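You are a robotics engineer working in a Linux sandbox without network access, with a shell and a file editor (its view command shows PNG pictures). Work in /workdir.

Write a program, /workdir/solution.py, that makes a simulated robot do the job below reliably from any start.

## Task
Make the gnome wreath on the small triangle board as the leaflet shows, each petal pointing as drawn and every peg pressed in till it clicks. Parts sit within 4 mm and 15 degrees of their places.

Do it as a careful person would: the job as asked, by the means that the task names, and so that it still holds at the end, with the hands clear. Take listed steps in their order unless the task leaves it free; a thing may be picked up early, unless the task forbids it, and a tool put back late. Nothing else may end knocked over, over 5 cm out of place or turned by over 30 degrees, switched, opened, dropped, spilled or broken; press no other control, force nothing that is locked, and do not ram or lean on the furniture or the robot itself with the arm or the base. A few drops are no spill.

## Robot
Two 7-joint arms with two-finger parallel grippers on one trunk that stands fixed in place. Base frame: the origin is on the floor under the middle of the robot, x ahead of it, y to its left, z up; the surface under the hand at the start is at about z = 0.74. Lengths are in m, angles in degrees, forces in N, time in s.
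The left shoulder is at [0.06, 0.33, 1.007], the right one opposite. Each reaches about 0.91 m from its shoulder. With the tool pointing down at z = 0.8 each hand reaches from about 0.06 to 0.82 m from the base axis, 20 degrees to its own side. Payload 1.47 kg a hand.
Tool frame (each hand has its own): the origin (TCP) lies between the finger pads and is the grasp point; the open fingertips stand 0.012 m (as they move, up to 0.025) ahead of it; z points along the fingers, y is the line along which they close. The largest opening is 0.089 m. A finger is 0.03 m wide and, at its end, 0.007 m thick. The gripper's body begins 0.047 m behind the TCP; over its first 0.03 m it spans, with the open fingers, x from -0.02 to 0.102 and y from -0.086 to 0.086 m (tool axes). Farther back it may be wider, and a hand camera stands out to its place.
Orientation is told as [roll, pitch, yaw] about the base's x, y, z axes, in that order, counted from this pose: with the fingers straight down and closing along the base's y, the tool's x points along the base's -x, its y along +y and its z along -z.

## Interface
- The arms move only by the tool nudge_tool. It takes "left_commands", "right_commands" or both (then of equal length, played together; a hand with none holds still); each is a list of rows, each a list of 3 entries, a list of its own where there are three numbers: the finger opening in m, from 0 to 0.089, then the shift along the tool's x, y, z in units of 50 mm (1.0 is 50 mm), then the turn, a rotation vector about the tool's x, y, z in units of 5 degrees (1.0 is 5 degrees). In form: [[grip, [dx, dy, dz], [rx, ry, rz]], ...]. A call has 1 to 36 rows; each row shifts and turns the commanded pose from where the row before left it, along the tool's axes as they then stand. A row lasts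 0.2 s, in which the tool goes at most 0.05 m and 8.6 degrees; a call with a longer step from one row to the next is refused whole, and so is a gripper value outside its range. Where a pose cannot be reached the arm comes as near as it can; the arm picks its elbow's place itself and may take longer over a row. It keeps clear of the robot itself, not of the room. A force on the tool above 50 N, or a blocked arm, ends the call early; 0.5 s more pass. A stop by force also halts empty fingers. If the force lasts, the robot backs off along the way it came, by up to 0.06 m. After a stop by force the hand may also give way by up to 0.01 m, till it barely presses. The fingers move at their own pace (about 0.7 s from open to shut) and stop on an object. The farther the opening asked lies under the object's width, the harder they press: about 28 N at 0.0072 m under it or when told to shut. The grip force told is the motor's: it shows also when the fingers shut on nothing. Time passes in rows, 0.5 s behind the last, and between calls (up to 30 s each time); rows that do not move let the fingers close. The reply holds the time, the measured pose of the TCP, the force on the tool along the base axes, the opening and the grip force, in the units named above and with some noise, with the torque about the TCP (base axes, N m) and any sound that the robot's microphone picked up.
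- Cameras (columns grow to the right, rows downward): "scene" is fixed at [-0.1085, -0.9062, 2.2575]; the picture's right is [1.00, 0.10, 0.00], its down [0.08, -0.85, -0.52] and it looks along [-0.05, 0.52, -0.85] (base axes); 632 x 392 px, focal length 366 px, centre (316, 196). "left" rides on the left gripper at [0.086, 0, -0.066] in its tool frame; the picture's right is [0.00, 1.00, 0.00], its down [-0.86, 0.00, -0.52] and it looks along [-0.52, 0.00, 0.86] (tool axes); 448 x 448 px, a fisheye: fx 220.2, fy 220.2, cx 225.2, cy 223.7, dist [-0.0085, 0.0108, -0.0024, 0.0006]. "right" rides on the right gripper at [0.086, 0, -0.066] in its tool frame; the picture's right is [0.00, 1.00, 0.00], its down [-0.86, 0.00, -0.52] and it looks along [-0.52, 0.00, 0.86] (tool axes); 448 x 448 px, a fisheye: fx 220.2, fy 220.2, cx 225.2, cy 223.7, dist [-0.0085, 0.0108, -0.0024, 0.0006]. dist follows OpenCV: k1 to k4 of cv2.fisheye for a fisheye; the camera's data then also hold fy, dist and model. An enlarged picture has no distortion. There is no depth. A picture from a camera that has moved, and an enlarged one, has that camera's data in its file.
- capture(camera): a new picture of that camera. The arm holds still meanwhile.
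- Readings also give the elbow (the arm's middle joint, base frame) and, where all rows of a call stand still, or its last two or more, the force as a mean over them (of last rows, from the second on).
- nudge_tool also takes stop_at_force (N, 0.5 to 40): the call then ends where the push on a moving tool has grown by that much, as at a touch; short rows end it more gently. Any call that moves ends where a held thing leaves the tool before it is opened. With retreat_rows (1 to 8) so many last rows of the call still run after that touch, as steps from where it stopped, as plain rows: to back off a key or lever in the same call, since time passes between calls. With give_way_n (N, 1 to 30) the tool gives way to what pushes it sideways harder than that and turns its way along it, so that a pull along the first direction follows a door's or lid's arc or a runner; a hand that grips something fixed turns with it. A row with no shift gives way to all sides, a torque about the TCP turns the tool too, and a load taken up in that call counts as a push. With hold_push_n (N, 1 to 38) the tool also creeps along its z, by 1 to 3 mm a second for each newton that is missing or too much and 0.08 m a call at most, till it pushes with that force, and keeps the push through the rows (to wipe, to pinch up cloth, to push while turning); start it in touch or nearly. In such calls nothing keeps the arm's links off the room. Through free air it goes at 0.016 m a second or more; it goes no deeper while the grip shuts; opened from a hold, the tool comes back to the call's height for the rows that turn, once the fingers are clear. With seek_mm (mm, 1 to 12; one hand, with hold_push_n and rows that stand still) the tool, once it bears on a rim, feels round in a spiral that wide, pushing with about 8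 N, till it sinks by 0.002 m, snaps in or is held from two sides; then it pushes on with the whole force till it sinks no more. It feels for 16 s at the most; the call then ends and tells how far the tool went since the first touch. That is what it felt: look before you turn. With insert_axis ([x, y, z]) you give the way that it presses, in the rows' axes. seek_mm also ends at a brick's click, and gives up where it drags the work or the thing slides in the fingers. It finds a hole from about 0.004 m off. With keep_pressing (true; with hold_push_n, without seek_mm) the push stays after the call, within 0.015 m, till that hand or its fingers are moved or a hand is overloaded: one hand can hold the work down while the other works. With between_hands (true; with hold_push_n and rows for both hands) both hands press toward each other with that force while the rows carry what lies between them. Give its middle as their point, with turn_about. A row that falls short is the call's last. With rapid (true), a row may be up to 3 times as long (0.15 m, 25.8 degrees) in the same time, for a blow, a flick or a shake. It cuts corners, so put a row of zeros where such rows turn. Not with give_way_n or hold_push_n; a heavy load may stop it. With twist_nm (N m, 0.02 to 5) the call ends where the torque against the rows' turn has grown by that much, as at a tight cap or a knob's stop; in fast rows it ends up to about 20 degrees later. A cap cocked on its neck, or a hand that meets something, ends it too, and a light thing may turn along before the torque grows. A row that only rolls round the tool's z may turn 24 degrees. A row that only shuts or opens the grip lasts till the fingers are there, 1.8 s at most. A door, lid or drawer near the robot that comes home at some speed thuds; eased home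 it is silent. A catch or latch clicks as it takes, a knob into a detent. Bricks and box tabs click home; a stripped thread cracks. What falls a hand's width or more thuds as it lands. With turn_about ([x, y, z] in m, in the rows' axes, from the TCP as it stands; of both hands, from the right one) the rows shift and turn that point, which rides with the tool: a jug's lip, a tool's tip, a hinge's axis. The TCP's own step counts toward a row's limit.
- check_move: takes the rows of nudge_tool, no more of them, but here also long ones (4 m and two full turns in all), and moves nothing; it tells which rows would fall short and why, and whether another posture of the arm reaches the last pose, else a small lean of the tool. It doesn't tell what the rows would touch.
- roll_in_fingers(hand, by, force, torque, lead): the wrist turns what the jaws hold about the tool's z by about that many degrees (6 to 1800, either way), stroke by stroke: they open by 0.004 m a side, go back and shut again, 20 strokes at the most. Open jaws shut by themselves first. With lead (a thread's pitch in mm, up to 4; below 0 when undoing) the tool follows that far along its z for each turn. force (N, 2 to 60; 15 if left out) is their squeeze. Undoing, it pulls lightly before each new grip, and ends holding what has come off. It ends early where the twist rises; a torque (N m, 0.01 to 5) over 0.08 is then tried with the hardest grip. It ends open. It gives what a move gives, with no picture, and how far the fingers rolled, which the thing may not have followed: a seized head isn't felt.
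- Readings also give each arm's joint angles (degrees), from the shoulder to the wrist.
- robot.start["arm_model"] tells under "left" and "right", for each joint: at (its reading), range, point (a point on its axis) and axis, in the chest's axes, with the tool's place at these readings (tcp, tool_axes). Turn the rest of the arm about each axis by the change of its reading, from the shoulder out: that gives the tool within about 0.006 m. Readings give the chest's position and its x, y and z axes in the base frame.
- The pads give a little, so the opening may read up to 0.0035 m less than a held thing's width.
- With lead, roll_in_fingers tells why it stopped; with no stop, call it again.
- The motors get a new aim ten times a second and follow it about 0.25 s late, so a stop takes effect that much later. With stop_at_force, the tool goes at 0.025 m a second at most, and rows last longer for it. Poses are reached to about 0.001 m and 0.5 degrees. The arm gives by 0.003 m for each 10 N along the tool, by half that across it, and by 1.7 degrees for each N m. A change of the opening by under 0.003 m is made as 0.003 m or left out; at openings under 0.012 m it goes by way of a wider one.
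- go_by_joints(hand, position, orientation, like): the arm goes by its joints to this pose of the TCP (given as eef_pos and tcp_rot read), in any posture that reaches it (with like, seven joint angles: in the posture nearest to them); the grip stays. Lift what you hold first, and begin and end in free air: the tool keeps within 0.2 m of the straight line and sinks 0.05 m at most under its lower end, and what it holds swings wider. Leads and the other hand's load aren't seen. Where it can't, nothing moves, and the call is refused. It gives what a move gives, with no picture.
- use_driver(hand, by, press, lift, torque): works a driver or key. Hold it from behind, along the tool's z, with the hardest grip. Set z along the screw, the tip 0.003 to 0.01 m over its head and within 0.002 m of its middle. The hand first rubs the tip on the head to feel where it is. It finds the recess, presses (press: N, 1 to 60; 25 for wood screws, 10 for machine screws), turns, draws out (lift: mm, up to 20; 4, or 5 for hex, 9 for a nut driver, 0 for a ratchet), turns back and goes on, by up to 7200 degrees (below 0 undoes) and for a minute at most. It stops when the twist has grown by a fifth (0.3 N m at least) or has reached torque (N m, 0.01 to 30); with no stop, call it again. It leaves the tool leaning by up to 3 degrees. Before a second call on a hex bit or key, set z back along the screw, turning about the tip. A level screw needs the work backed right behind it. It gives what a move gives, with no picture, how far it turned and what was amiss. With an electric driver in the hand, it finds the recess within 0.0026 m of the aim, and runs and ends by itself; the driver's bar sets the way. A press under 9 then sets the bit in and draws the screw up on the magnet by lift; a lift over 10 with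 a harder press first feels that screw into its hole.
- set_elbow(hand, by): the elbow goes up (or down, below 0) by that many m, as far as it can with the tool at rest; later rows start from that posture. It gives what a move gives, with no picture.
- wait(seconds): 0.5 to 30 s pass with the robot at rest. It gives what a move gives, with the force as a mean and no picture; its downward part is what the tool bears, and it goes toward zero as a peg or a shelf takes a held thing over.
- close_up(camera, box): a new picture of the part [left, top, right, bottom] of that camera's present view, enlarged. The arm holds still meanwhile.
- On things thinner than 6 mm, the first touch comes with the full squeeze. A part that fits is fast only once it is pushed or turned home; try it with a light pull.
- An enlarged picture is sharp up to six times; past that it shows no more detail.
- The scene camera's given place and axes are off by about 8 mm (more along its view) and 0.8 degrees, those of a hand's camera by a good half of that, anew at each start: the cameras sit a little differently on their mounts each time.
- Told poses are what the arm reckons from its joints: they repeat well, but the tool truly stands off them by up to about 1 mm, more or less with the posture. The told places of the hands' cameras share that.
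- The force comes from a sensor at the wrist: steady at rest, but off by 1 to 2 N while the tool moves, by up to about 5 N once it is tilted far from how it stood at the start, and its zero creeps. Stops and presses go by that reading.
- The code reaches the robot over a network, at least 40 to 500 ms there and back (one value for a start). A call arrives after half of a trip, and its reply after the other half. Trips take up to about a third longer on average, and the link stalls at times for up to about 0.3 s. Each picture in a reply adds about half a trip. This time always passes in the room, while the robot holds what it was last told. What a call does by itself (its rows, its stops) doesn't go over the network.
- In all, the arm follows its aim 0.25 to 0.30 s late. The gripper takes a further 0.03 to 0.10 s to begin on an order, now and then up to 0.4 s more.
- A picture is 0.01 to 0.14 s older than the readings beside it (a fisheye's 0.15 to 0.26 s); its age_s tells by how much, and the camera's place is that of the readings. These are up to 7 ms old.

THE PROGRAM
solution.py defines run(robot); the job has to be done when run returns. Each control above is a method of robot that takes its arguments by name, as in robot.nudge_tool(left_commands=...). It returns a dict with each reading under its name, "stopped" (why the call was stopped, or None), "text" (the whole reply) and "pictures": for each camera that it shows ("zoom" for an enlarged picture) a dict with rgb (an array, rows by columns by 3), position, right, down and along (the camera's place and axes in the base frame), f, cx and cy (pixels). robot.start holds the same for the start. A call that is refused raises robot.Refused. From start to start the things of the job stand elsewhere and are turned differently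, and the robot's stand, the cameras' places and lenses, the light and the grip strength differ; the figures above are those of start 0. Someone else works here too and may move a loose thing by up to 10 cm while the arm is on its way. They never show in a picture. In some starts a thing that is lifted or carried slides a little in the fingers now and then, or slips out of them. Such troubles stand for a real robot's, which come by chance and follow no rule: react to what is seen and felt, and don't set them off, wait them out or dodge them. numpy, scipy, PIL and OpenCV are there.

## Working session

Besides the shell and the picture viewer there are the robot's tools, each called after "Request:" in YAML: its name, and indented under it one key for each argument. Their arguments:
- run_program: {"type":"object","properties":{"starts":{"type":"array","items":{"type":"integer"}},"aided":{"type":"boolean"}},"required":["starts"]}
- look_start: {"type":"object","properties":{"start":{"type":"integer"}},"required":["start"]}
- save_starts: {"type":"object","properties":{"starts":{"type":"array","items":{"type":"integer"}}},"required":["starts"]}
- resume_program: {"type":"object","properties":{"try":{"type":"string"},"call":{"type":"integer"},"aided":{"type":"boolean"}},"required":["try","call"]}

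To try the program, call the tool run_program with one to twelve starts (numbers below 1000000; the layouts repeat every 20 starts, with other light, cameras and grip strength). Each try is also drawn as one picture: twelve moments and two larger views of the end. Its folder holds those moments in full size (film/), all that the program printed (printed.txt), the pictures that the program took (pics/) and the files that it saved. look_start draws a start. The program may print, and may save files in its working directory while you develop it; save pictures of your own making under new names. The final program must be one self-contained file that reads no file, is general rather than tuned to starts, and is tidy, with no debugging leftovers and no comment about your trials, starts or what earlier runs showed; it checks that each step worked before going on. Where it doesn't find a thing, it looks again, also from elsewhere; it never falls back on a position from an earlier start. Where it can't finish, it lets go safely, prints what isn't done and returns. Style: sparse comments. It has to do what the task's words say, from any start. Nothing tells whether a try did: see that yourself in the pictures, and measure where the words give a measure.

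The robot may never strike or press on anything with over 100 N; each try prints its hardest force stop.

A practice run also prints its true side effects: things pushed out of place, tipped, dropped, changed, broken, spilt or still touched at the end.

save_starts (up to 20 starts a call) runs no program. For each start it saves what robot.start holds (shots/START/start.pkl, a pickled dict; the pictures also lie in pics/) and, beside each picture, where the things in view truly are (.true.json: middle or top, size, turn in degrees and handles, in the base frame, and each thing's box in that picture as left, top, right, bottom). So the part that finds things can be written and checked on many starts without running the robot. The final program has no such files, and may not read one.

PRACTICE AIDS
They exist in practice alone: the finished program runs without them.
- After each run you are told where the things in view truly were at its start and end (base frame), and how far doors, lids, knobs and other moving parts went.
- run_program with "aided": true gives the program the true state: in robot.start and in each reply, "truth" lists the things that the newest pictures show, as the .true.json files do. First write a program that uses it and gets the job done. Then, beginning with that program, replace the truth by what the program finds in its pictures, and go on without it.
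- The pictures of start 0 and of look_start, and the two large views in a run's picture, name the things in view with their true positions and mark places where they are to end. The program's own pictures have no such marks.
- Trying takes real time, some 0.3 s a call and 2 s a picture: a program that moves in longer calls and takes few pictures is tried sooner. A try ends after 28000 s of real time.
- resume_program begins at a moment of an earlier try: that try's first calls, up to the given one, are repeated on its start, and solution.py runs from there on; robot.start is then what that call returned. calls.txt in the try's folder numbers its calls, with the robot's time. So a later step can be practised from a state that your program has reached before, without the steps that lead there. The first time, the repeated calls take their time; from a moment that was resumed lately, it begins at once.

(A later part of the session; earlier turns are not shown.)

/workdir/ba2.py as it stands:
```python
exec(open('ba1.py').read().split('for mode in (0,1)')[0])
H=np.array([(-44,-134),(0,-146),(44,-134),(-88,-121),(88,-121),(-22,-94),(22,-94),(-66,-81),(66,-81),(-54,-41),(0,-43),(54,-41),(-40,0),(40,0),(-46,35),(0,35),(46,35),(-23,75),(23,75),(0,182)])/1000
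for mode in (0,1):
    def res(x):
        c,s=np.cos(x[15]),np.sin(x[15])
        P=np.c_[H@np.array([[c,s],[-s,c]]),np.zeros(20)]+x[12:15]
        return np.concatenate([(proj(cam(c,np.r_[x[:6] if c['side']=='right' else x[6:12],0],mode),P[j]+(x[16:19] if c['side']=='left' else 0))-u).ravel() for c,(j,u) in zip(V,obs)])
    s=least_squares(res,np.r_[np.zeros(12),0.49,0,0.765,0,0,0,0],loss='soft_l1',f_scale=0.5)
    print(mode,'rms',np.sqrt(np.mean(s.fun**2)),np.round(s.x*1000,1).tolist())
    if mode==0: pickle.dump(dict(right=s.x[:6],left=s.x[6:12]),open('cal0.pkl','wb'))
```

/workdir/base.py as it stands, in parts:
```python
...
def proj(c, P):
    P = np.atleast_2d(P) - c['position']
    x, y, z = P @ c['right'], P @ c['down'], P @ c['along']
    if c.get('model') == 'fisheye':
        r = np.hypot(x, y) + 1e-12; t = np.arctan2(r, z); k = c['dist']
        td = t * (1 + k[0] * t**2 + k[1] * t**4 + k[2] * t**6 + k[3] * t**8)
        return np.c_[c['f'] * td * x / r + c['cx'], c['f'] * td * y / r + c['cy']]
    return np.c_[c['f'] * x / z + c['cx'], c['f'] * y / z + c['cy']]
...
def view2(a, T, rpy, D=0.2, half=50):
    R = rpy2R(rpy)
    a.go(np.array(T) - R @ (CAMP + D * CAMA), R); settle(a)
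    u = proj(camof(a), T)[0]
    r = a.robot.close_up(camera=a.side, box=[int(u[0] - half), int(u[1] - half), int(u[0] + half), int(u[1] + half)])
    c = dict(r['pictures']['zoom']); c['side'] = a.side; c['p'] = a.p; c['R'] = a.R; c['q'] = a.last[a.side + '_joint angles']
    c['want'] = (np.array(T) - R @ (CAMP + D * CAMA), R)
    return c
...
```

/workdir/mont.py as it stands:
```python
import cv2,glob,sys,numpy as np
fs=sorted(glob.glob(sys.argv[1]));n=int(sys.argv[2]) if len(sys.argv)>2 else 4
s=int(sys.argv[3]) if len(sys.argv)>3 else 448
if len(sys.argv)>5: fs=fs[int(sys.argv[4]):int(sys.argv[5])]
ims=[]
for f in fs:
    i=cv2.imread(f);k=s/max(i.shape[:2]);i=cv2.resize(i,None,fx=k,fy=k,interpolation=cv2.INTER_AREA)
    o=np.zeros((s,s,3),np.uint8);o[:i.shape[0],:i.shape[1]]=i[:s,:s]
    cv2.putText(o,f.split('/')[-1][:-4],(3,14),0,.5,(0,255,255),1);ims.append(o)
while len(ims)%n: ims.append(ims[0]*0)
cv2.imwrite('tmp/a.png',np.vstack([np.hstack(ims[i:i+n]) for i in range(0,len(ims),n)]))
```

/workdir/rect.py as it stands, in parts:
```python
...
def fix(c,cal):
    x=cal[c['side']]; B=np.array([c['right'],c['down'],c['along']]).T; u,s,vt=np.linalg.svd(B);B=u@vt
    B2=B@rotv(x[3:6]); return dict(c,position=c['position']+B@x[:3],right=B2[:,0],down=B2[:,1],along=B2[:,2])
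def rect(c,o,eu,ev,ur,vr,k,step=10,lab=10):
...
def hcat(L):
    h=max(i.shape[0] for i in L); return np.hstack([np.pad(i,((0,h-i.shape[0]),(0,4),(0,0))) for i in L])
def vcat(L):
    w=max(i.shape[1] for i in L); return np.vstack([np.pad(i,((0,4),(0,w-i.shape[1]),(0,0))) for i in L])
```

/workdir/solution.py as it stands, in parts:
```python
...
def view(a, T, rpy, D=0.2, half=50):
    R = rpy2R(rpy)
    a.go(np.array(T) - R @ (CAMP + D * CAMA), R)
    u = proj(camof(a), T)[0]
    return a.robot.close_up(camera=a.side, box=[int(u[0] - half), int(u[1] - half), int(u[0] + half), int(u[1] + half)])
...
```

Request:
resume_program:
  try: "007_start0"
  call: 69

```text
start 0: the program ran to its end; ended at 150 s after 44 calls; force stops 1, the hardest at 50 N; side effects: none; picture: runs/009_start0/film.png
truly, at the start (base frame, m): white peg petal middle [0.343, -0.216, 0.768], turned -81.0 degrees; white peg petal middle [0.409, -0.3, 0.782], turned -90.0 degrees; white peg petal middle [0.463, -0.3, 0.782], turned -90.0 degrees; white peg petal middle [0.517, -0.3, 0.782], turned -90.0 degrees; white peg petal middle [0.571, -0.3, 0.782], turned -90.0 degrees; white peg petal middle [0.667, -0.236, 0.761], turned 121.0 degrees; white peg petal middle [0.382, -0.407, 0.782], turned -90.0 degrees; white peg petal middle [0.436, -0.407, 0.782], turned -90.0 degrees; white peg petal middle [0.49, -0.407, 0.782], turned -90.0 degrees; white peg petal middle [0.544, -0.407, 0.782], turned -90.0 degrees; white peg petal middle [0.598, -0.407, 0.782], turned -90.0 degrees; red peg petal middle [0.37, 0.37, 0.782], turned -90.0 degrees; red peg petal middle [0.43, 0.37, 0.782], turned -90.0 degrees; red peg petal middle [0.49, 0.37, 0.782], turned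 -90.0 degrees; red peg petal middle [0.55, 0.37, 0.782], turned -90.0 degrees; red peg petal middle [0.665, 0.361, 0.761], turned -66.0 degrees
truly, at the end (base frame, m): white peg petal middle [0.343, -0.216, 0.768], turned -81.0 degrees; white peg petal middle [0.446, -0.175, 0.781], turned -90.0 degrees; white peg petal middle [0.491, -0.187, 0.781], turned -89.0 degrees; white peg petal middle [0.534, -0.175, 0.781], turned -91.0 degrees; white peg petal middle [0.571, -0.3, 0.782], turned -90.0 degrees; white peg petal middle [0.667, -0.236, 0.761], turned 121.0 degrees; white peg petal middle [0.382, -0.407, 0.782], turned -90.0 degrees; white peg petal middle [0.436, -0.407, 0.782], turned -90.0 degrees; white peg petal middle [0.49, -0.407, 0.782], turned -90.0 degrees; white peg petal middle [0.544, -0.407, 0.782], turned -90.0 degrees; white peg petal middle [0.598, -0.407, 0.782], turned -90.0 degrees; red peg petal middle [0.37, 0.37, 0.782], turned -90.0 degrees; red peg petal middle [0.43, 0.37, 0.782], turned -90.0 degrees; red peg petal middle [0.49, 0.37, 0.782], turned -90.0 degrees; red peg petal middle [0.55, 0.37, 0.782], turned -90.0 degrees; red peg petal middle [0.666, 0.361, 0.761], turned -67.0 degrees
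```

```bash
cd /workdir; d=$(ls -d runs/* | tail -1); echo $d; grep -v '^left\|^chest\|^right_[ejtg]' $d/log.txt | sed "s/'left_mean force': \[[^]]*\], //" | cut -c1-420; ls $d/pics | head -30 | tr '\n' ' '; python3 mont.py "$d/pics/*zoom.png" 6 290 -6 999
```

```text
runs/009_start0
above 97.3 [0.49, -0.1449, 0.8082] [0.1, -0.1, -89.9] F [-0.3, -0.4, 0.0] w 0.0163 28.0 None 
z0.802 98.3 [0.4904, -0.1448, 0.8025] [0.0, 0.0, -90.0] F [0.3, -0.3, 0.1] w 0.0167 28.1 None 
z0.799 99.1 [0.4902, -0.1456, 0.7987] [0.0, 0.4, -90.0] F [0.3, -0.9, 0.1] w 0.0167 27.7 None 
z0.797 99.9 [0.4901, -0.144, 0.7972] [0.0, -0.1, -90.0] F [0.5, -0.7, 0.0] w 0.0167 27.6 None 
z0.795 100.7 [0.4901, -0.1452, 0.795] [0.0, -0.1, -90.0] F [0.3, -0.6, -0.2] w 0.0167 28.1 None 
z0.793 101.6 [0.4904, -0.1439, 0.7936] [0.0, -0.3, -90.0] F [-0.3, -0.7, 2.4] w 0.0167 27.7 None 
z0.791 102.4 [0.4908, -0.1444, 0.7925] [-0.2, -0.1, -90.0] F [-0.9, 0.3, 6.1] w 0.0167 28.2 None 
z0.789 103.2 [0.4902, -0.1443, 0.7916] [0.1, 0.1, -89.9] F [-4.3, 0.3, 13.3] w 0.0167 27.9 None {'heard': 'snap'}
z0.787 104.0 [0.4902, -0.1442, 0.7915] [0.1, 0.2, -89.9] F [-8.7, 0.1, 24.4] w 0.0167 27.7 None 
z0.785 105.2 [0.4897, -0.1439, 0.7878] [0.1, 0.2, -89.9] F [-0.1, -0.2, 1.2] w 0.0167 27.9 stopped in row 1 (right hand): the force on the tool passed its limit at 50 N (the readings are from after the stop); the commanded pose is now the measured one {'stops so far': '1, the hardest at 50 N', 'stopped in row 1 (right hand)': 'the force on the tool passed its limit at 50 N (the readings are from after the stop); the 
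z0.783 106.0 [0.4899, -0.1439, 0.7878] [0.0, 0.1, -89.9] F [-8.1, -0.7, 14.3] w 0.0167 27.6 None {'stops so far': '1, the hardest at 50 N'}
z0.781 106.8 [0.4899, -0.1439, 0.7877] [0.0, 0.1, -89.9] F [-15.7, -1.3, 31.4] w 0.0167 27.5 None {'stops so far': '1, the hardest at 50 N'}
open 109.5 [0.4907, -0.1445, 0.7875] [0.0, 0.1, -89.9] F [0.5, -0.7, 0.1] w 0.0355 0.0 None {'right_mean force': [0.3, -0.74, 0.1], 'stops so far': '1, the hardest at 50 N'}
down 116.9 [0.5177, -0.2581, 0.7941] [0.3, 0.1, -89.9] F [0.3, -0.5, -0.1] w 0.0355 0.1 None {'stops so far': '1, the hardest at 50 N'}
shut 118.5 [0.5177, -0.2581, 0.7941] [0.3, 0.1, -89.9] F [0.2, -0.1, 0.0] w 0.0127 28.0 None {'right_mean force': [0.19, -0.21, 0.08], 'stops so far': '1, the hardest at 50 N'}
above 122.0 [0.5371, -0.133, 0.8085] [0.0, 0.2, -90.0] F [0.6, -0.6, -0.4] w 0.0163 28.1 None {'stops so far': '1, the hardest at 50 N'}
seek 125.2 [0.5335, -0.1326, 0.793] [0.1, -1.4, -90.9] F [-1.1, -1.4, 0.8] w 0.0167 28.1 stopped in row 3 (right hand): it sank and bears again, or is held from two sides; the commanded pose is now the measured one {'right_mean force': [-2.7, -1.13, 7.98], 'the right tool went since the first touch': [-0.0021, -0.0003, -0.0084], 'heard': 'snap', 'stops so far': '1, the hardest at 50 N', 'stopped in row 3 (right hand)
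t: 125.2
right_force: [-1.1, -1.4, 0.8]
right_mean force: [-2.7, -1.13, 7.98]
right_finger_force: 28.1
right joints allow a turn about the tool's z of: [280.0, -100.0]
the right tool went since the first touch: [-0.0021, -0.0003, -0.0084]
heard: snap
stops so far: 1, the hardest at 50 N
stopped in row 3 (right hand): it sank and bears again, or is held from two sides; the commanded pose is now the measured one
open 127.0 [0.5345, -0.1325, 0.7928] [0.1, -0.9, -90.8] F [0.4, -0.5, 0.4] w 0.0355 0.1 None {'right_mean force': [0.12, -0.67, 0.48], 'stops so far': '1, the hardest at 50 N'}
down 134.8 [0.409, -0.2576, 0.7947] [-0.3, 0.1, -89.8] F [0.6, -0.4, 0.1] w 0.0355 0.0 None {'stops so far': '1, the hardest at 50 N'}
shut 136.6 [0.4089, -0.2579, 0.7947] [0.2, 0.2, -89.9] F [0.3, -0.3, 0.4] w 0.0127 28.1 None {'right_mean force': [0.39, -0.41, 0.25], 'stops so far': '1, the hardest at 50 N'}
above 140.8 [0.4474, -0.1333, 0.8096] [0.0, 0.2, -90.1] F [0.3, -0.4, 0.2] w 0.0163 27.8 None {'stops so far': '1, the hardest at 50 N'}
seek 144.1 [0.4463, -0.1325, 0.7935] [-0.2, -1.7, -90.3] F [-1.3, -1.5, 1.7] w 0.0167 27.9 stopped in row 3 (right hand): it sank and bears again, or is held from two sides; the commanded pose is now the measured one {'right_mean force': [-2.21, -0.91, 7.93], 'the right tool went since the first touch': [-0.0006, 0.0003, -0.0007], 'heard': 'snap', 'stops so far': '1, the hardest at 50 N', 'stopped in row 3 (right han
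pull 144.9 [0.4465, -0.133, 0.7942] [-0.1, -0.4, -89.8] F [-0.1, -0.2, -2.5] w 0.0167 28.2 None {'stops so far': '1, the hardest at 50 N'}
pull 145.7 [0.446, -0.133, 0.7965] [-0.3, 0.2, -90.3] F [0.3, -0.6, -2.4] w 0.0167 27.5 None {'stops so far': '1, the hardest at 50 N'}
pull 146.6 [0.4471, -0.133, 0.7986] [0.0, -0.1, -89.8] F [0.4, -0.4, -2.2] w 0.0167 27.9 None {'stops so far': '1, the hardest at 50 N'}
open 149.2 [0.4466, -0.1312, 0.7992] [0.4, 0.5, -89.8] F [0.5, -0.2, 0.0] w 0.0355 0.0 None {'right_mean force': [0.47, -0.4, -0.17], 'stops so far': '1, the hardest at 50 N'}
086_zoom.json 086_zoom.png 089_zoom.json 089_zoom.png 103_zoom.json 103_zoom.png 106_zoom.json 106_zoom.png 118_zoom.json 118_zoom.png 121_zoom.json 121_zoom.png 137_zoom.json 137_zoom.png 
```

View /workdir/tmp/a.png

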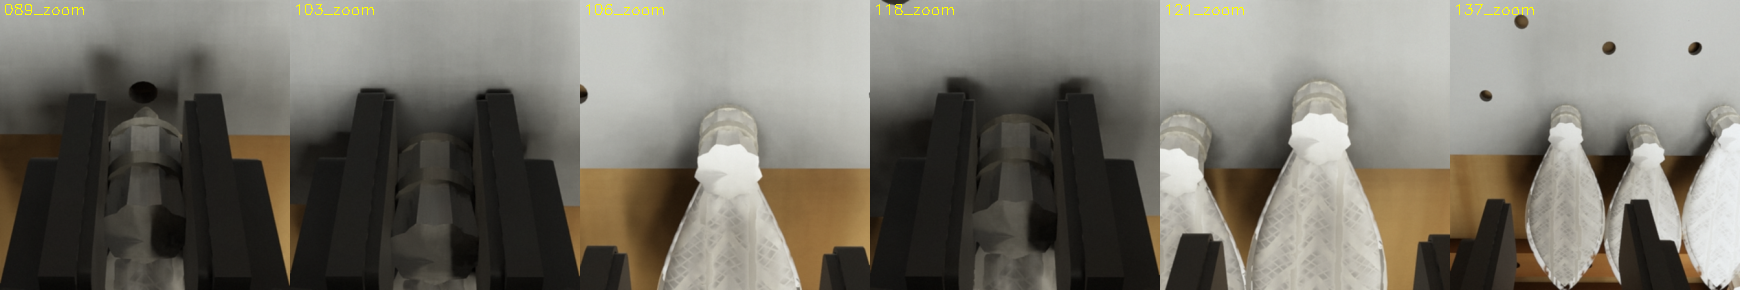

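```bash
cd /workdir
cat > kit0.py <<'EOF'
KIT={0:(.49,0),1:(.49,0),2:(.44,-.05),3:(.49,.05),4:(.39,0),5:(.39,0),6:(.49,-.05),7:(.39,.05),8:(.44,-.05),9:(.39,-.05),10:(.39,-.1),11:(.49,-.05),12:(.44,.05),13:(.44,.1),14:(.39,-.05),15:(.44,.05),16:(.39,-.1),17:(.44,.05),18:(.39,-.1),19:(.54,-.05)}
EOF
python3 - <<'EOF'
from rect import *
from kit0 import KIT
o=[]
for s in range(20):
    d=pickle.load(open(f'shots/{s}/start.pkl','rb')); c=d['pictures']['left']
    im=rect(c,[*KIT[s],0.77],np.array([0,1.,0]),np.array([1.,0,0]),(40,460),(-210,260),0.85,100,100)
    cv2.putText(im,str(s),(5,40),0,1,(255,0,0),2);o.append(im)
cv2.imwrite('tmp/a.png',vcat([hcat(o[i:i+5]) for i in range(0,20,5)]))
EOF
```

```text
(no output)
```

View /workdir/tmp/a.png

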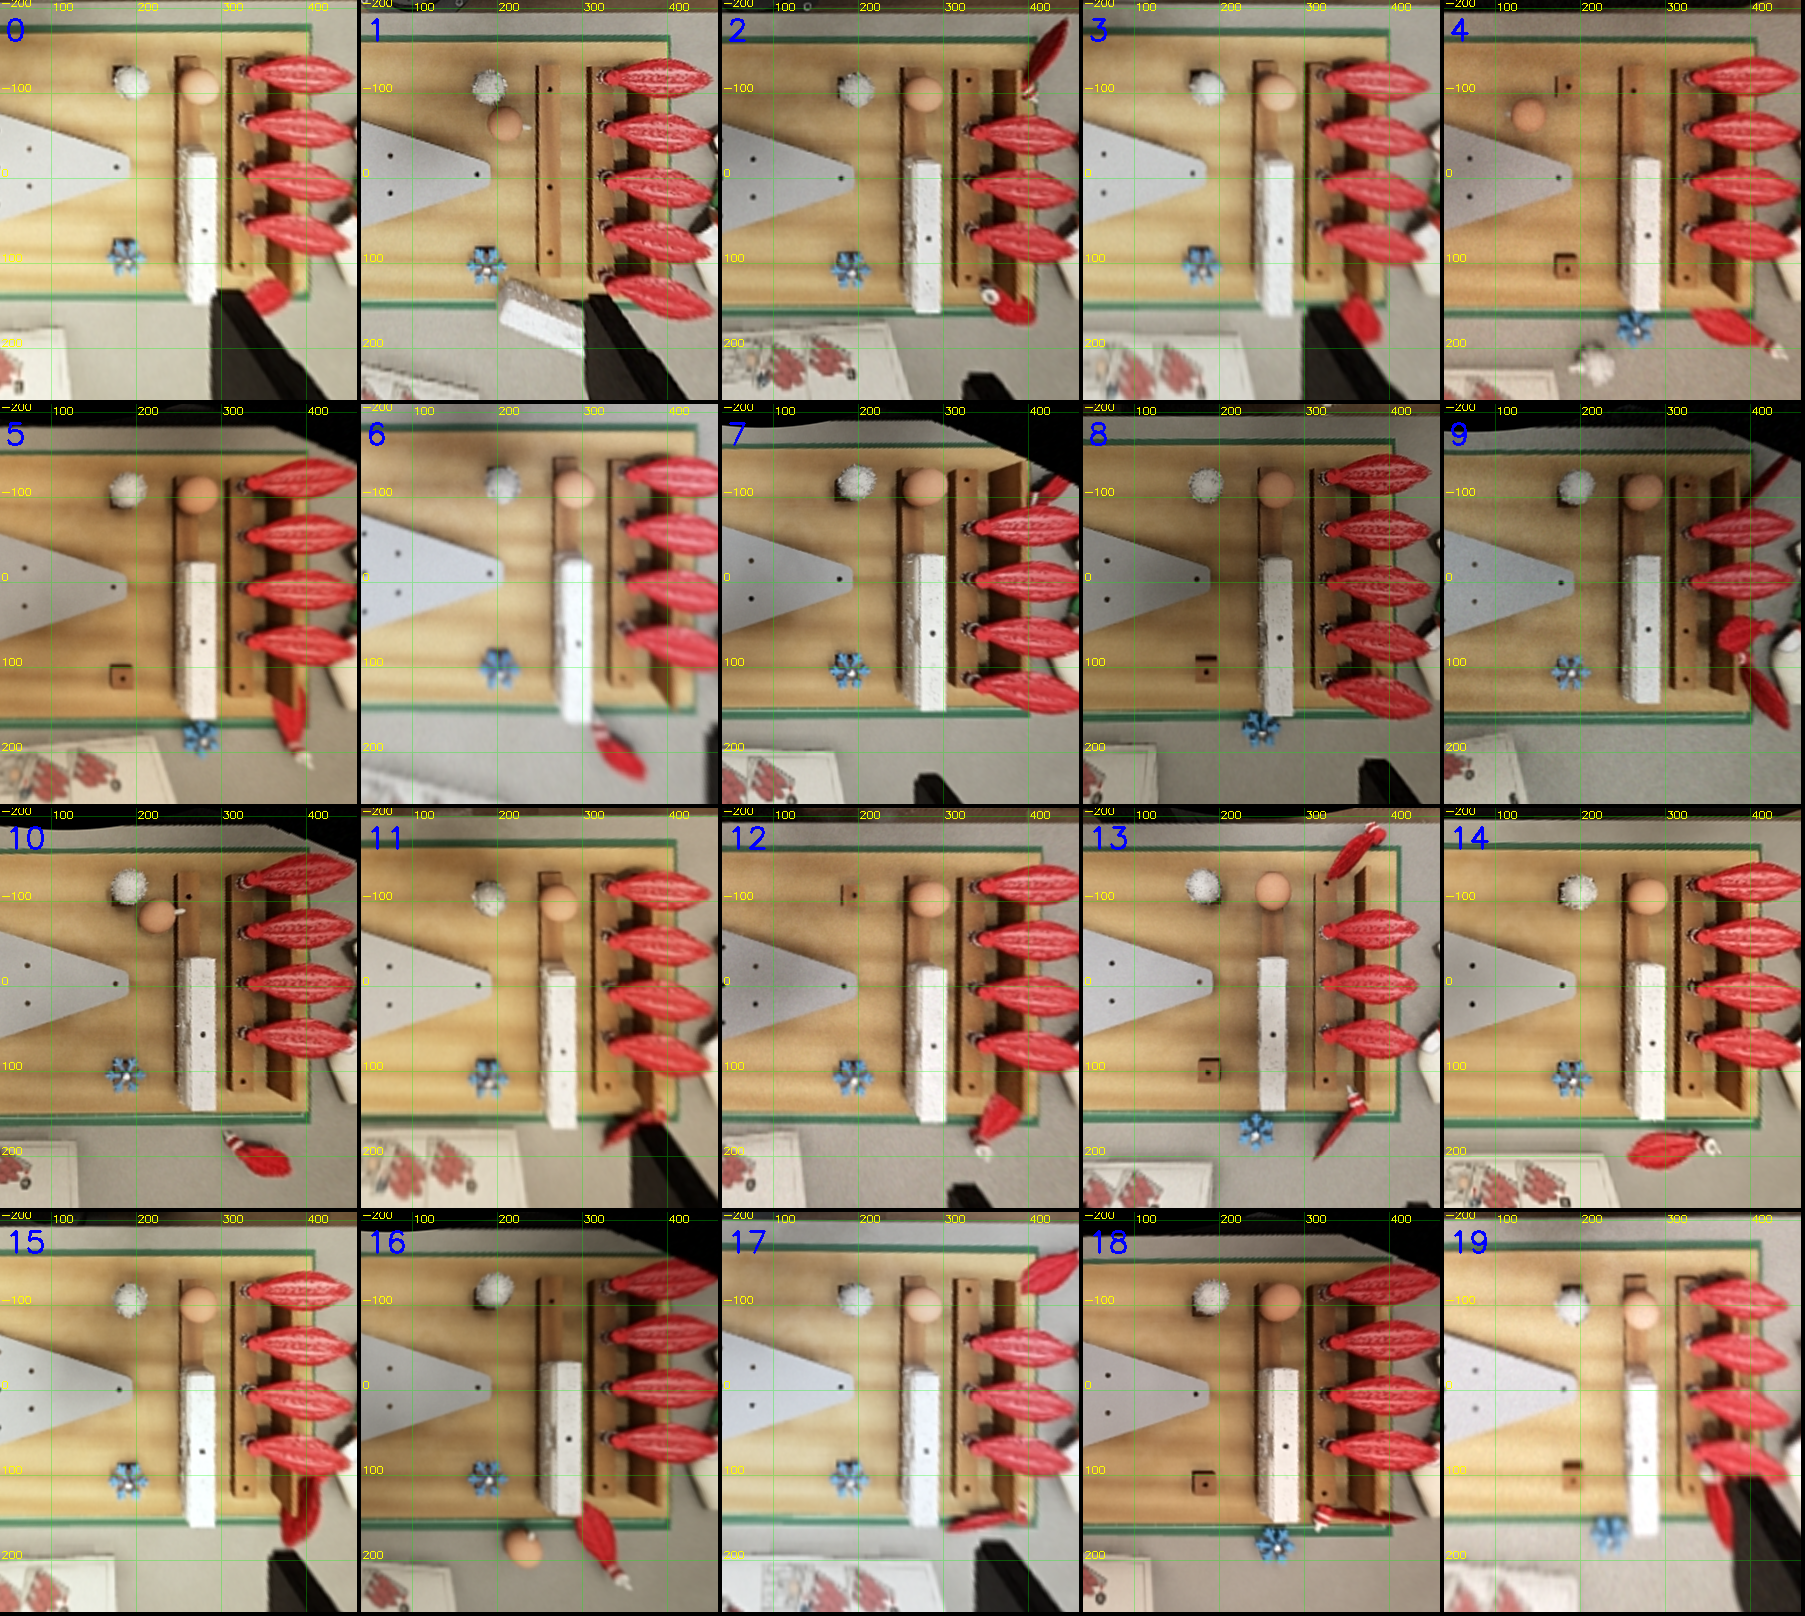

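```bash
cd /workdir
python3 - <<'EOF'
from rect import *
import json
cal=pickle.load(open('cal0.pkl','rb'))
K=[fix(c,cal) for c in pickle.load(open('runs/007_start0/kit.pkl','rb'))]
o=[]
ex,ey=np.array([1.,0,0]),np.array([0,1.,0])
for i,ur,vr in ((0,(-460,-170),(-220,30)),(2,(-460,-170),(-40,210)),(4,(140,430),(-220,30)),(6,(140,430),(-40,210))):
    o.append(rect(K[i],[0.4905,-0.0035,0.763],ey,ex,ur,vr,2.6,10,20))
cv2.imwrite('tmp/a.png',vcat([hcat([o[0],o[2]]),hcat([o[1],o[3]])]))
def ld(f):
    c=json.load(open(f));return {k:(np.array(v) if isinstance(v,list) else v) for k,v in c.items()}
def ray(c,u):
    from scipy.optimize import least_squares
    s=least_squares(lambda d:proj(c,c['position']+c['along']+d[0]*c['right']+d[1]*c['down'])[0]-u,[0,0]).x
    d=c['along']+s[0]*c['right']+s[1]*c['down'];return d/np.linalg.norm(d)
def tri(L):
    A=sum(np.eye(3)-np.outer(d,d) for p,d in L);b=sum((np.eye(3)-np.outer(d,d))@p for p,d in L);return np.linalg.solve(A,b)
a,b=ld('runs/003_start0/pics/004_zoom.json'),ld('runs/003_start0/pics/007_zoom.json')
s=ld('runs/003_start0/pics/000_scene.json')
for ua,ub,us in (((535-448,53),(1435-1344,47),(582,165)),((580-448,311),(1467-1344,309),(508,193))):
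    print(tri([(a['position'],ray(a,448-np.array(ua))),(b['position'],ray(b,448-np.array(ub))),(s['position'],ray(s,np.array(us)))]))
c=ld('runs/003_start0/pics/006_left.json')
for ub,us in (((1269-896,178),(609,248)),((1253-896,333),(526,273))):
    print(tri([(c['position'],ray(c,448-np.array(ub))),(s['position'],ray(s,np.array(us)))]))
EOF
```

```text
[0.9986906  0.19199463 0.91594466]
[0.69569832 0.10285674 0.77946679]
[ 0.89844572 -0.27450995  1.00899071]
[ 0.71839778 -0.2853259   0.7496152 ]
```

View /workdir/tmp/a.png

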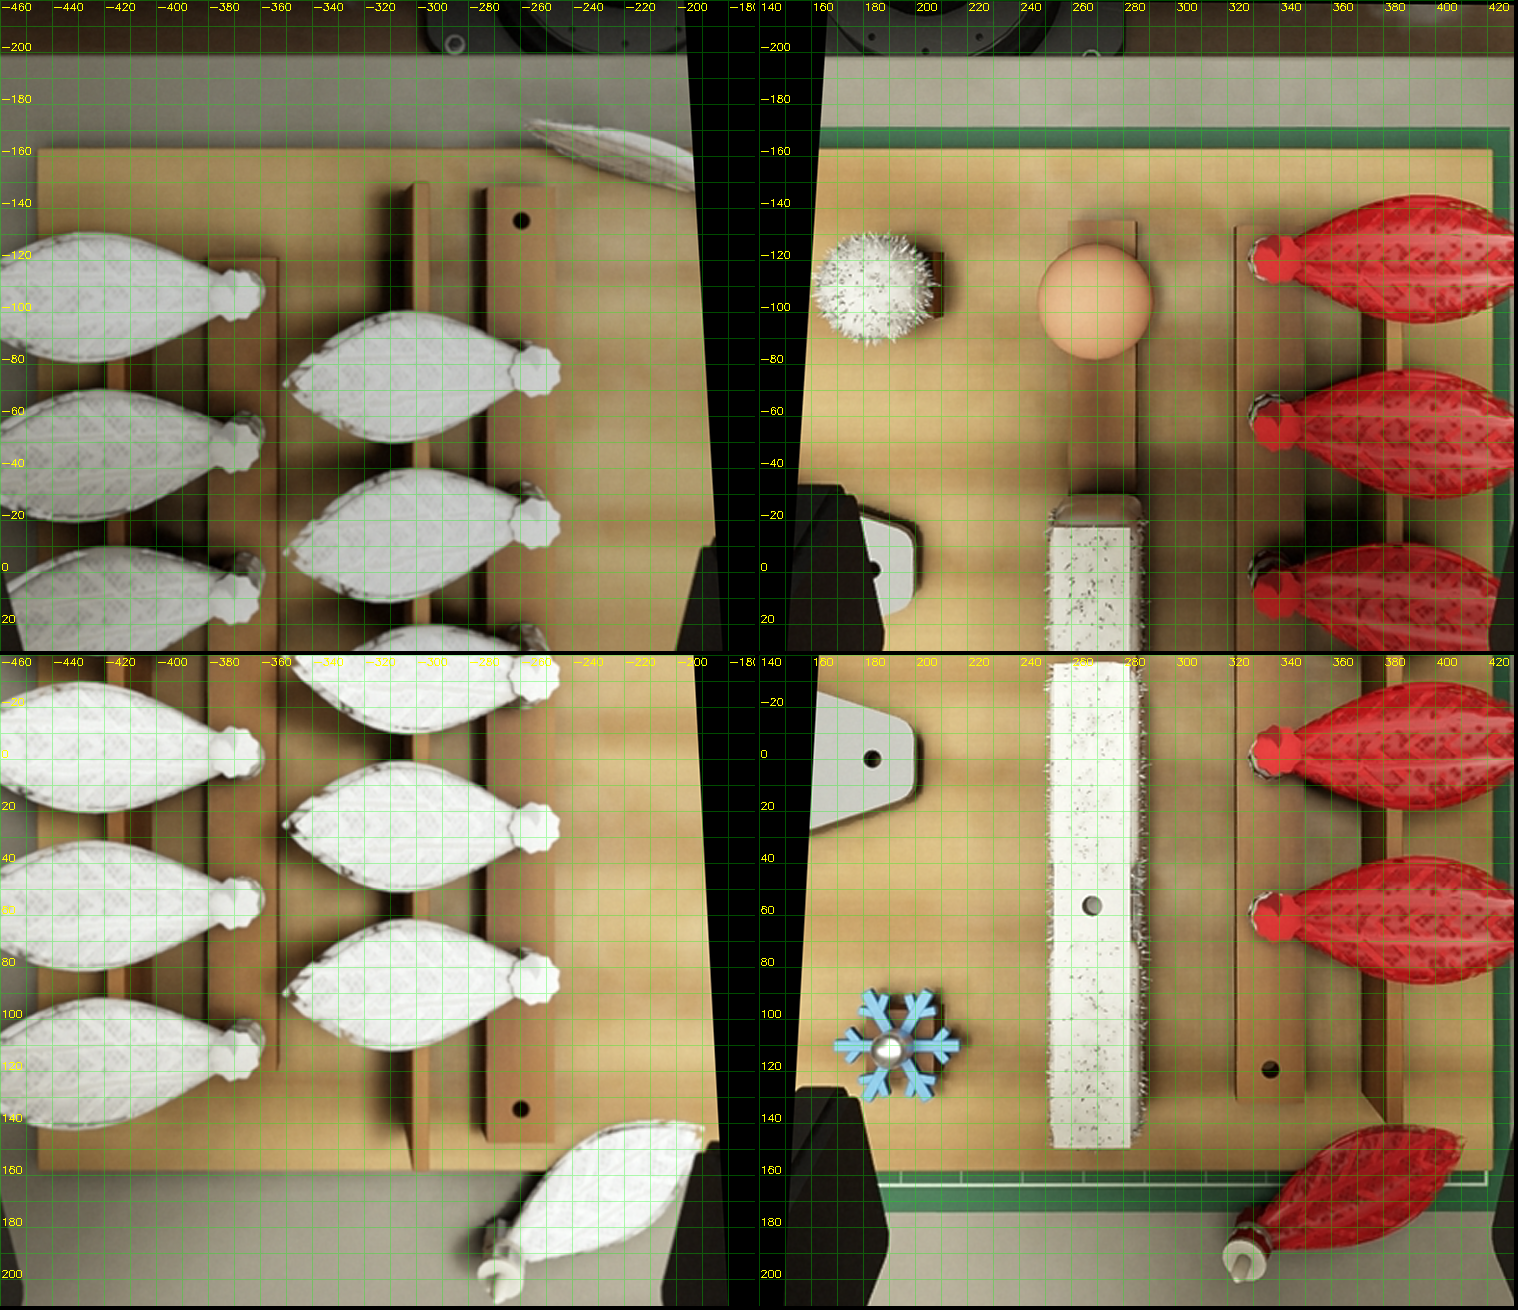

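```bash
cd /workdir; mkdir -p src; cat > src/a_core.py <<'EOF'
"""Builds the gnome wreath: finds the kit and its parts with the hand cameras, plans grasps and
hand-overs against a model of the table, and presses each peg in until it clicks."""
from collections import namedtuple

import cv2
import numpy as np
from scipy import ndimage
from scipy.optimize import least_squares
from scipy.spatial import ConvexHull, cKDTree

MM = 0.001
DEG = np.pi / 180
X, Y, Z = np.eye(3)


# ---------------------------------------------------------------- geometry

def unit(v):
    return v / (np.linalg.norm(v, axis=-1, keepdims=True) + 1e-12)


def rot(v):
    return cv2.Rodrigues(np.asarray(v, float))[0]


def rotvec(R):
    return cv2.Rodrigues(np.ascontiguousarray(R[:3, :3]))[0].ravel()


def pose(R=None, p=(0, 0, 0)):
    T = np.eye(4)
    T[:3, 3] = p
    if R is not None:
        T[:3, :3] = R
    return T


def shift(p):
    return pose(None, p)


def twist(v):
    """Pose from a shift and a rotation vector."""
    return pose(rot(v[3:6]), v[:3])


def inv(T):
    return pose(T[:3, :3].T, -T[:3, :3].T @ T[:3, 3])


def apply(T, points):
    return np.asarray(points) @ T[:3, :3].T + T[:3, 3]


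def between(a, b):
    """The smallest rotation vector that turns direction a into b."""
    axis = np.cross(a, b)
    if np.linalg.norm(axis) < 1e-9:
        axis = np.cross(a, X if abs(a[0]) < 0.9 else Y)
    return unit(axis) * np.arccos(np.clip(a @ b, -1, 1))


def angle(a, b):
    return np.arccos(np.clip(unit(a) @ unit(b), -1, 1))


def wrap(a):
    return (a + np.pi) % (2 * np.pi) - np.pi


def heading(yaw):
    return np.array([np.cos(yaw), np.sin(yaw), 0.0])


TOOL_DOWN = np.diag([-1.0, 1.0, -1.0])


def tool_rotation(yaw, lean=(0, 0, 0)):
    return rot(lean) @ rot(Z * yaw) @ TOOL_DOWN


def yaw_and_lean(R):
    lean = between(-Z, R[:3, 2])
    flat = rot(-lean) @ R[:3, :3] @ TOOL_DOWN
    return np.arctan2(flat[1, 0], flat[0, 0]), lean


def from_rpy(rpy):
    r, p, y = np.radians(rpy)
    return rot(Z * y) @ rot(Y * p) @ rot(X * r) @ TOOL_DOWN


def to_rpy(R):
    M = R[:3, :3] @ TOOL_DOWN
    return np.degrees([np.arctan2(M[2, 1], M[2, 2]), -np.arcsin(np.clip(M[2, 0], -1, 1)),
                       np.arctan2(M[1, 0], M[0, 0])]).tolist()
EOF
cat > src/d_camera.py <<'EOF'


# ---------------------------------------------------------------- cameras

CAMERA_MOUNT = pose(np.array([Y, [-0.8557, 0, -0.5175], [-0.5175, 0, 0.8557]]).T, [0.086, 0, -0.066])


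class View:
    """An undistorted picture from a hand's camera, with both hands as they stood."""

    def __init__(self, picture, side, tool, mount, hands):
        self.rgb = np.ascontiguousarray(picture['rgb'])
        self.f = picture['f']
        self.centre = np.array([picture['cx'], picture['cy']]) - 0.5
        self.side, self.tool, self.hands = side, tool, hands
        self.size = np.array(self.rgb.shape[1::-1])
        self.set_mount(mount)

    def set_mount(self, mount):
        self.T = self.tool @ mount
        self.eye = self.T[:3, 3]

    def local(self, points):
        return (points - self.eye) @ self.T[:3, :3]

    def project(self, points):
        q = self.local(points)
        return self.f * q[..., :2] / np.maximum(q[..., 2:], 1e-3) + self.centre

    def rays(self, pixels):
        q = (np.asarray(pixels) - self.centre) / self.f
        return np.concatenate([q, np.ones_like(q[..., :1])], axis=-1) @ self.T[:3, :3].T

    def on_level(self, pixels, z):
        d = self.rays(pixels)
        return self.eye + d * (z - self.eye[2]) / np.minimum(d[..., 2:], -1e-3)

    def holds(self, pixels, margin=0):
        return np.all((pixels >= margin) & (pixels <= self.size - 1 - margin), axis=-1)


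def dark_dots(view, diameter):
    """Middles of the dark dots of about this many pixels across on a pale grey ground."""
    smooth = cv2.GaussianBlur(view.rgb.astype(np.float32), (0, 0), 0.7)
    size = 2 * int(diameter * 1.1) + 3
    ground = cv2.morphologyEx(smooth, cv2.MORPH_CLOSE, cv2.getStructuringElement(cv2.MORPH_ELLIPSE, (size, size)))
    depth = 1 - smooth[..., 2] / (ground[..., 2] + 1)
    labels, _ = ndimage.label((depth > 0.3) & (ground[..., 2] > 0.7 * ground[..., 0]) & (ground[..., 2] > 35))
    dots = []
    for k, (rows, cols) in enumerate(ndimage.find_objects(labels)):
        blob = labels[rows, cols] == k + 1
        if not 0.12 * diameter ** 2 < blob.sum() < 2.5 * diameter ** 2 or blob.mean() < 0.5:
            continue
        top, left = max(rows.start - 2, 0), max(cols.start - 2, 0)
        weight = np.clip((depth[top:rows.stop + 2, left:cols.stop + 2] - 0.12) / 0.35, 0, 1)
        row, col = ndimage.center_of_mass(weight)
        dots.append((left + col, top + row))
    return np.array(dots).reshape(-1, 2)


def match_pattern(points, pattern, tolerance):
    """The level pose that lays the most pattern points on the points, and how many it lays."""
    found, model = points[:, 0] + 1j * points[:, 1], pattern[:, 0] + 1j * pattern[:, 1]
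    i, j = np.triu_indices(len(found), 1)
    a, b = np.nonzero(np.abs(model[:, None] - model) > 0.07)
    m, n = np.nonzero(np.abs(np.abs(found[i] - found[j])[:, None] - np.abs(model[a] - model[b])) < tolerance)
    if not len(m):
        return None, 0
    turn = np.exp(1j * np.angle((found[j] - found[i])[m] / (model[b] - model[a])[n]))
    origin = (found[i] + found[j])[m] / 2 - turn * (model[a] + model[b])[n] / 2
    laid = origin[:, None] + turn[:, None] * model
    miss = cKDTree(points[:, :2]).query(np.stack([laid.real, laid.imag], -1), distance_upper_bound=tolerance)[0]
    k = np.argmin(np.minimum(miss, tolerance).sum(1))
    T = pose(rot(Z * np.angle(turn[k])), [origin[k].real, origin[k].imag, points[0, 2]])
    return T, int((miss[k] < tolerance).sum())
EOF
cat > src/c_arm.py <<'EOF'


# ---------------------------------------------------------------- arms

FULL_OPEN = 0.089
STILL = [0.0, 0.0, 0.0]


class Kinematics:
    def __init__(self, model, chest):
        self.zero = np.radians(model['at'])
        self.limits = np.radians(model['range'])
        self.points = apply(chest, model['point'])
        self.axes = unit(np.array(model['axis']) @ chest[:3, :3].T)
        self.tool = chest @ pose(rot(rotvec(np.array(model['tool_axes']).T)), model['tcp'])
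        self.shoulder = self.points[0]

    def forward(self, q):
        R, t = np.eye(3), np.zeros(3)
        points, axes = np.empty((7, 3)), np.empty((7, 3))
        for k in range(7):
            points[k], axes[k] = R @ self.points[k] + t, R @ self.axes[k]
            R = R @ rot(self.axes[k] * (q[k] - self.zero[k]))
            t = points[k] - R @ self.points[k]
        return pose(R, t) @ self.tool, points, axes

    def solve(self, goal, q, steps=25):
        """Joint angles near q that reach the goal, or None."""
        for _ in range(steps):
            T, points, axes = self.forward(q)
            error = np.r_[goal[:3, 3] - T[:3, 3], 0.3 * rotvec(goal[:3, :3] @ T[:3, :3].T)]
            if np.linalg.norm(error) < MM:
                return q
            J = np.r_[np.cross(axes, T[:3, 3] - points).T, 0.3 * axes.T]
            step = J.T @ np.linalg.solve(J @ J.T + 4e-4 * np.eye(6), error)
            q = q + step * min(1.0, 0.5 / np.abs(step).max())
            q[:6] = np.clip(q[:6], self.limits[:6, 0] + 0.1, self.limits[:6, 1] - 0.1)
        return None


class Arm:
    def __init__(self, hands, side):
        self.hands, self.side = hands, side
        self.sign = 1 if side == 'left' else -1
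        start = hands.robot.start
        chest = pose(np.array(start['chest axes']).T, start['chest position'])
        self.kin = Kinematics(start['arm_model'][side], chest)
        self.mount = CAMERA_MOUNT
        self.opening = FULL_OPEN
        self.read(start)
        self.aim = self.T
        self.home_q = self.q

    @property
    def other(self):
        return self.hands.left if self.side == 'right' else self.hands.right

    def read(self, reply):
        self.T = pose(from_rpy(reply[self.side + '_tcp_rot']), reply[self.side + '_eef_pos'])
        self.q = np.radians(reply[self.side + '_joint angles'])
        self.width = reply[self.side + '_grip_width']
        self.force = np.array(reply[self.side + '_force'])

    def path(self, goal, step, turn):
        """Poses on the straight way to the goal, rolling the way that the wrist allows."""
        (yaw0, lean0), (yaw1, lean1) = yaw_and_lean(self.aim), yaw_and_lean(goal)
        p0, p1 = self.aim[:3, 3], goal[:3, 3]

        def way(roll, count):
            return [pose(tool_rotation(yaw0 + s * roll, lean0 + s * (lean1 - lean0)), p0 + s * (p1 - p0))
                    for s in np.arange(1, count + 1) / count]

        roll = wrap(yaw1 - yaw0)
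        if abs(roll) > 10 * DEG or np.linalg.norm(p1 - p0) > 0.15:
            q = self.q
            for T in way(roll, 6):
                solved = self.kin.solve(T, q)
                q = q if solved is None else solved
            if abs(q[6]) > 190 * DEG:
                roll -= 2 * np.pi * np.sign(q[6]) * self.sign
        sweep = np.hypot(roll, np.linalg.norm(lean1 - lean0))
        return way(roll, int(np.ceil(max(np.linalg.norm(p1 - p0) / step, sweep / turn, 1))))

    def rows(self, poses):
        rows, last = [], self.aim
        for T in poses:
            step = inv(last) @ T
            rows.append([self.opening, (step[:3, 3] / 0.05).tolist(), (rotvec(step) / (5 * DEG)).tolist()])
            last = T
        return rows

    def play(self, poses, **options):
        """Sends the poses as rows; tells whether they all ran and were reached."""
        for k in range(0, len(poses), 36):
            reply = self.hands.call('nudge_tool', **{self.side + '_commands': self.rows(poses[k:k + 36])}, **options)
            self.aim = poses[k:k + 36][-1]
            if reply['stopped'] or 'out of reach' in reply['text'] or 'hold_push_n' in options:
                self.aim = self.T
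                if reply['stopped'] or not self.is_at(poses[k:k + 36][-1]):
                    return False
        return True

    def is_at(self, T, distance=3 * MM, turn=2 * DEG):
        error = inv(self.T) @ T
        return np.linalg.norm(error[:3, 3]) < distance and np.linalg.norm(rotvec(error)) < turn

    def move(self, goal, step=0.04, turn=8 * DEG, rest=0, **options):
        return self.play(self.path(goal, step, turn) + [goal] * rest, **options)

    def set_opening(self, opening):
        self.opening = float(np.clip(opening, 0, FULL_OPEN))
        return self.play([self.aim] * 3)

    def look(self, target, radius):
        """An enlarged picture of what lies within radius of the target."""
        q = apply(inv(self.T @ self.mount), target)
        lens = self.hands.robot.start['pictures'][self.side]
        middle = lens['f'] * angle(q, Z) * unit(q[:2]) + [lens['cx'], lens['cy']]
        size = np.array(lens['rgb'].shape[1::-1])
        half = np.clip(lens['f'] * np.arctan(radius / np.linalg.norm(q)), 38, 135)
        middle = np.clip(middle, half, size - half)
        box = [int(v) for v in np.r_[middle - half, middle + half]]
        reply = self.hands.call('close_up', camera=self.side, box=box)
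        hands = [(arm.T, arm.width) for arm in (self, self.other)]
        return View(reply['pictures']['zoom'], self.side, self.T, self.mount, hands)

    def facing(self, target, yaw, distance, slant, lean=(0, 0, 0)):
        """The tool pose that puts the target this far from the camera, slant off the tool's axis."""
        R = tool_rotation(yaw, lean)
        seen = CAMERA_MOUNT[:3, 3] + distance * np.array([-np.sin(slant), 0, np.cos(slant)])
        return pose(R, target - R @ seen)

    def bearing(self, point):
        d = point - self.kin.shoulder
        return np.arctan2(d[1], d[0])


class Hands:
    def __init__(self, robot):
        self.robot = robot
        self.clicks = 0
        self.left, self.right = Arm(self, 'left'), Arm(self, 'right')

    def __iter__(self):
        return iter((self.left, self.right))

    def call(self, control, **arguments):
        reply = getattr(self.robot, control)(**arguments)
        if 'left_eef_pos' in reply:
            for arm in self:
                arm.read(reply)
        self.clicks += any(sound in str(reply.get('heard')) for sound in ('snap', 'click'))
        return reply
EOF
cat > src/dev_log.py <<'EOF'


import pickle, time
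LOG = open('log.txt', 'w')
def log(*a):
    print(*a, file=LOG, flush=True)
_call = Hands.call
NCALL = [0]
def _logged(self, control, **k):
    t0 = time.time()
    r = _call(self, control, **k)
    NCALL[0] += 1
    side = k.get('hand') or k.get('camera') or ('left' if 'left_commands' in k else 'right')
    extra = {a: v for a, v in r.items() if not any(a.endswith(e) for e in ('_eef_pos', '_tcp_rot', '_force', '_torque', '_grip_width', '_joint angles', '_elbow', 'mean force')) and a not in ('text', 't', 'pictures', 'truth', 'chest position', 'chest axes', 'stopped') and 'allow' not in a}
    opts = {a: v for a, v in k.items() if not a.endswith('commands') and a not in ('hand', 'camera', 'position', 'orientation', 'like')}
    if control == 'check_move':
        log('   #%d check' % NCALL[0], side[0], r['text'][:300].replace('\n', ' | '))
    elif control == 'close_up':
        log('   #%d pic' % NCALL[0], side[0], '%.1fs' % (time.time() - t0))
    else:
        log('   #%d' % NCALL[0], r.get('t'), control[:5], side[0], len(k.get(side + '_commands', [])), opts or '', r.get(side + '_eef_pos'), r.get(side + '_tcp_rot'), 'F', r.get(side + '_force'), 'w', r.get(side + '_grip_width'),
            'q', [int(v) for v in r.get(side + '_joint angles', [])], extra or '', '%.1fs' % (time.time() - t0))
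    return r
Hands.call = _logged
def dump(name, obj):
    def plain(o):
        if isinstance(o, View):
            return dict(view=True, rgb=o.rgb, f=o.f, cx=o.centre[0] + .5, cy=o.centre[1] + .5, side=o.side, tool=o.tool, mount=inv(o.tool) @ o.T, hands=o.hands)
        if isinstance(o, dict): return {k: plain(v) for k, v in o.items()}
        if isinstance(o, (list, tuple)): return [plain(v) for v in o]
        return o
    pickle.dump(plain(obj), open(name + '.pkl', 'wb'))
EOF
python3 - <<'EOF'
import json,pickle
from kit0 import KIT
other={1:[('nose',-62,210),('brim',180,265)],4:[('nose',-75,140),('pompom',222,215),('flake',175,265)],5:[('flake',185,275)],8:[('flake',172,250)],10:[('nose',-80,225)],12:[('pompom',220,230)],13:[('flake',172,243)],16:[('nose',188,232)],18:[('flake',182,266)],19:[('flake',170,232)]}
tab={}
for s in range(20):
    T={}
    for c in ['scene','left','right']:
        for t in json.load(open(f'shots/{s}/pics/000_{c}.true.json'))['things']:
            if t['tilt']>3: T[tuple(t['centre'])]=t['name'].split()[0]
    L=[(n,c[0],c[1]) for c,n in T.items()]+[(n,round(KIT[s][0]+x/1000,3),round(KIT[s][1]+y/1000,3)) for n,x,y in other.get(s,[])]
    if s==0: L+=[('pompom',.38,.195),('nose',.38,.268),('brim',.54,.268),('flake',.597,.193),('red',.43,.37),('white',.463,-.3)]
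    tab[s]=(pickle.load(open(f'shots/{s}/start.pkl','rb'))['left_eef_pos']+pickle.load(open(f'shots/{s}/start.pkl','rb'))['right_eef_pos'],L)
open('src/dev_tab.py','w').write('TAB='+repr(tab)+'\n')
EOF
cat > src/dev_collect.py <<'EOF'
HOLES = np.array([(-44,-134,0),(0,-146,0),(44,-134,0),(-88,-121,0),(88,-121,0),(-22,-94,0),(22,-94,0),(-66,-81,0),(66,-81,0),(-54,-41,0),(0,-43,0),(54,-41,0),(-40,0,0),(40,0,0),(-46,35,0),(0,35,0),(46,35,0),(-23,75,0),(23,75,0),(0,182,0)])*MM
def run(robot):
    H = Hands(robot); L, R = H
    key = np.array(robot.start['left_eef_pos'] + robot.start['right_eef_pos'])
    s = min(TAB, key=lambda s: np.abs(key - TAB[s][0]).sum())
    out = dict(layout=s, cal=[], survey=[], close=[], start=robot.start)
    def park(a): a.move(pose(tool_rotation(a.sign * 45 * DEG), [0.36, a.sign * 0.42, 1.03]))
    park(R)
    L.move(pose(tool_rotation(0), [0.47, 0.03, 1.06]), rest=2)
    v = L.look(np.array([0.46, 0.0, 0.762]), 0.25); out['first'] = v
    d = dark_dots(v, 6.5 * MM * v.f / 0.36)
    B, n = match_pattern(v.on_level(d, 0.762), HOLES, 5 * MM)
    log('board', len(d), n, B[:3, 3]); out['board'] = B
    for a in (L, R):
        T = B[:3, 3]; az = a.bearing(T); out_ax = np.cross(heading(az), Z)
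        for turn, lean in ((0, 0 * Z), (90, heading(az) * 25 * DEG), (90, -heading(az) * 25 * DEG), (180, out_ax * 30 * DEG), (180, 0 * Z)):
            a.move(a.facing(T, az + a.sign * (turn + 20) * DEG, 0.26, 15 * DEG, lean), rest=2)
            out['cal'].append(a.look(T, 0.17))
        for x, y in ((0.1, 0.14), (-0.09, 0.14), (-0.09, 0.36), (0.1, 0.36)):
            T = apply(B, [x, a.sign * y, 0])
            a.move(a.facing(T, a.sign * 90 * DEG, 0.3, 8 * DEG), rest=2)
            out['survey'].append(a.look(T, 0.16))
        for name, x, y in TAB[s][1]:
            if (name == 'white') != (a is R): continue
            T = np.array([x + 0.006, y - 0.007, 0.76]); az = a.bearing(T); vs = []
            for turn, slant in ((0, 31), (90, 31), (180, 31), (180, 0)):
                a.move(a.facing(T, az + a.sign * (turn + 20) * DEG, 0.22, slant * DEG), rest=2)
                vs.append(a.look(T, 0.11 if name == 'brim' else 0.08))
            out['close'].append((name, T, vs))
        park(a)
    dump('data', out)
EOF
cat src/a_core.py src/c_arm.py src/d_camera.py src/dev_log.py src/dev_tab.py src/dev_collect.py > solution.py
```

```text
(no output)
```

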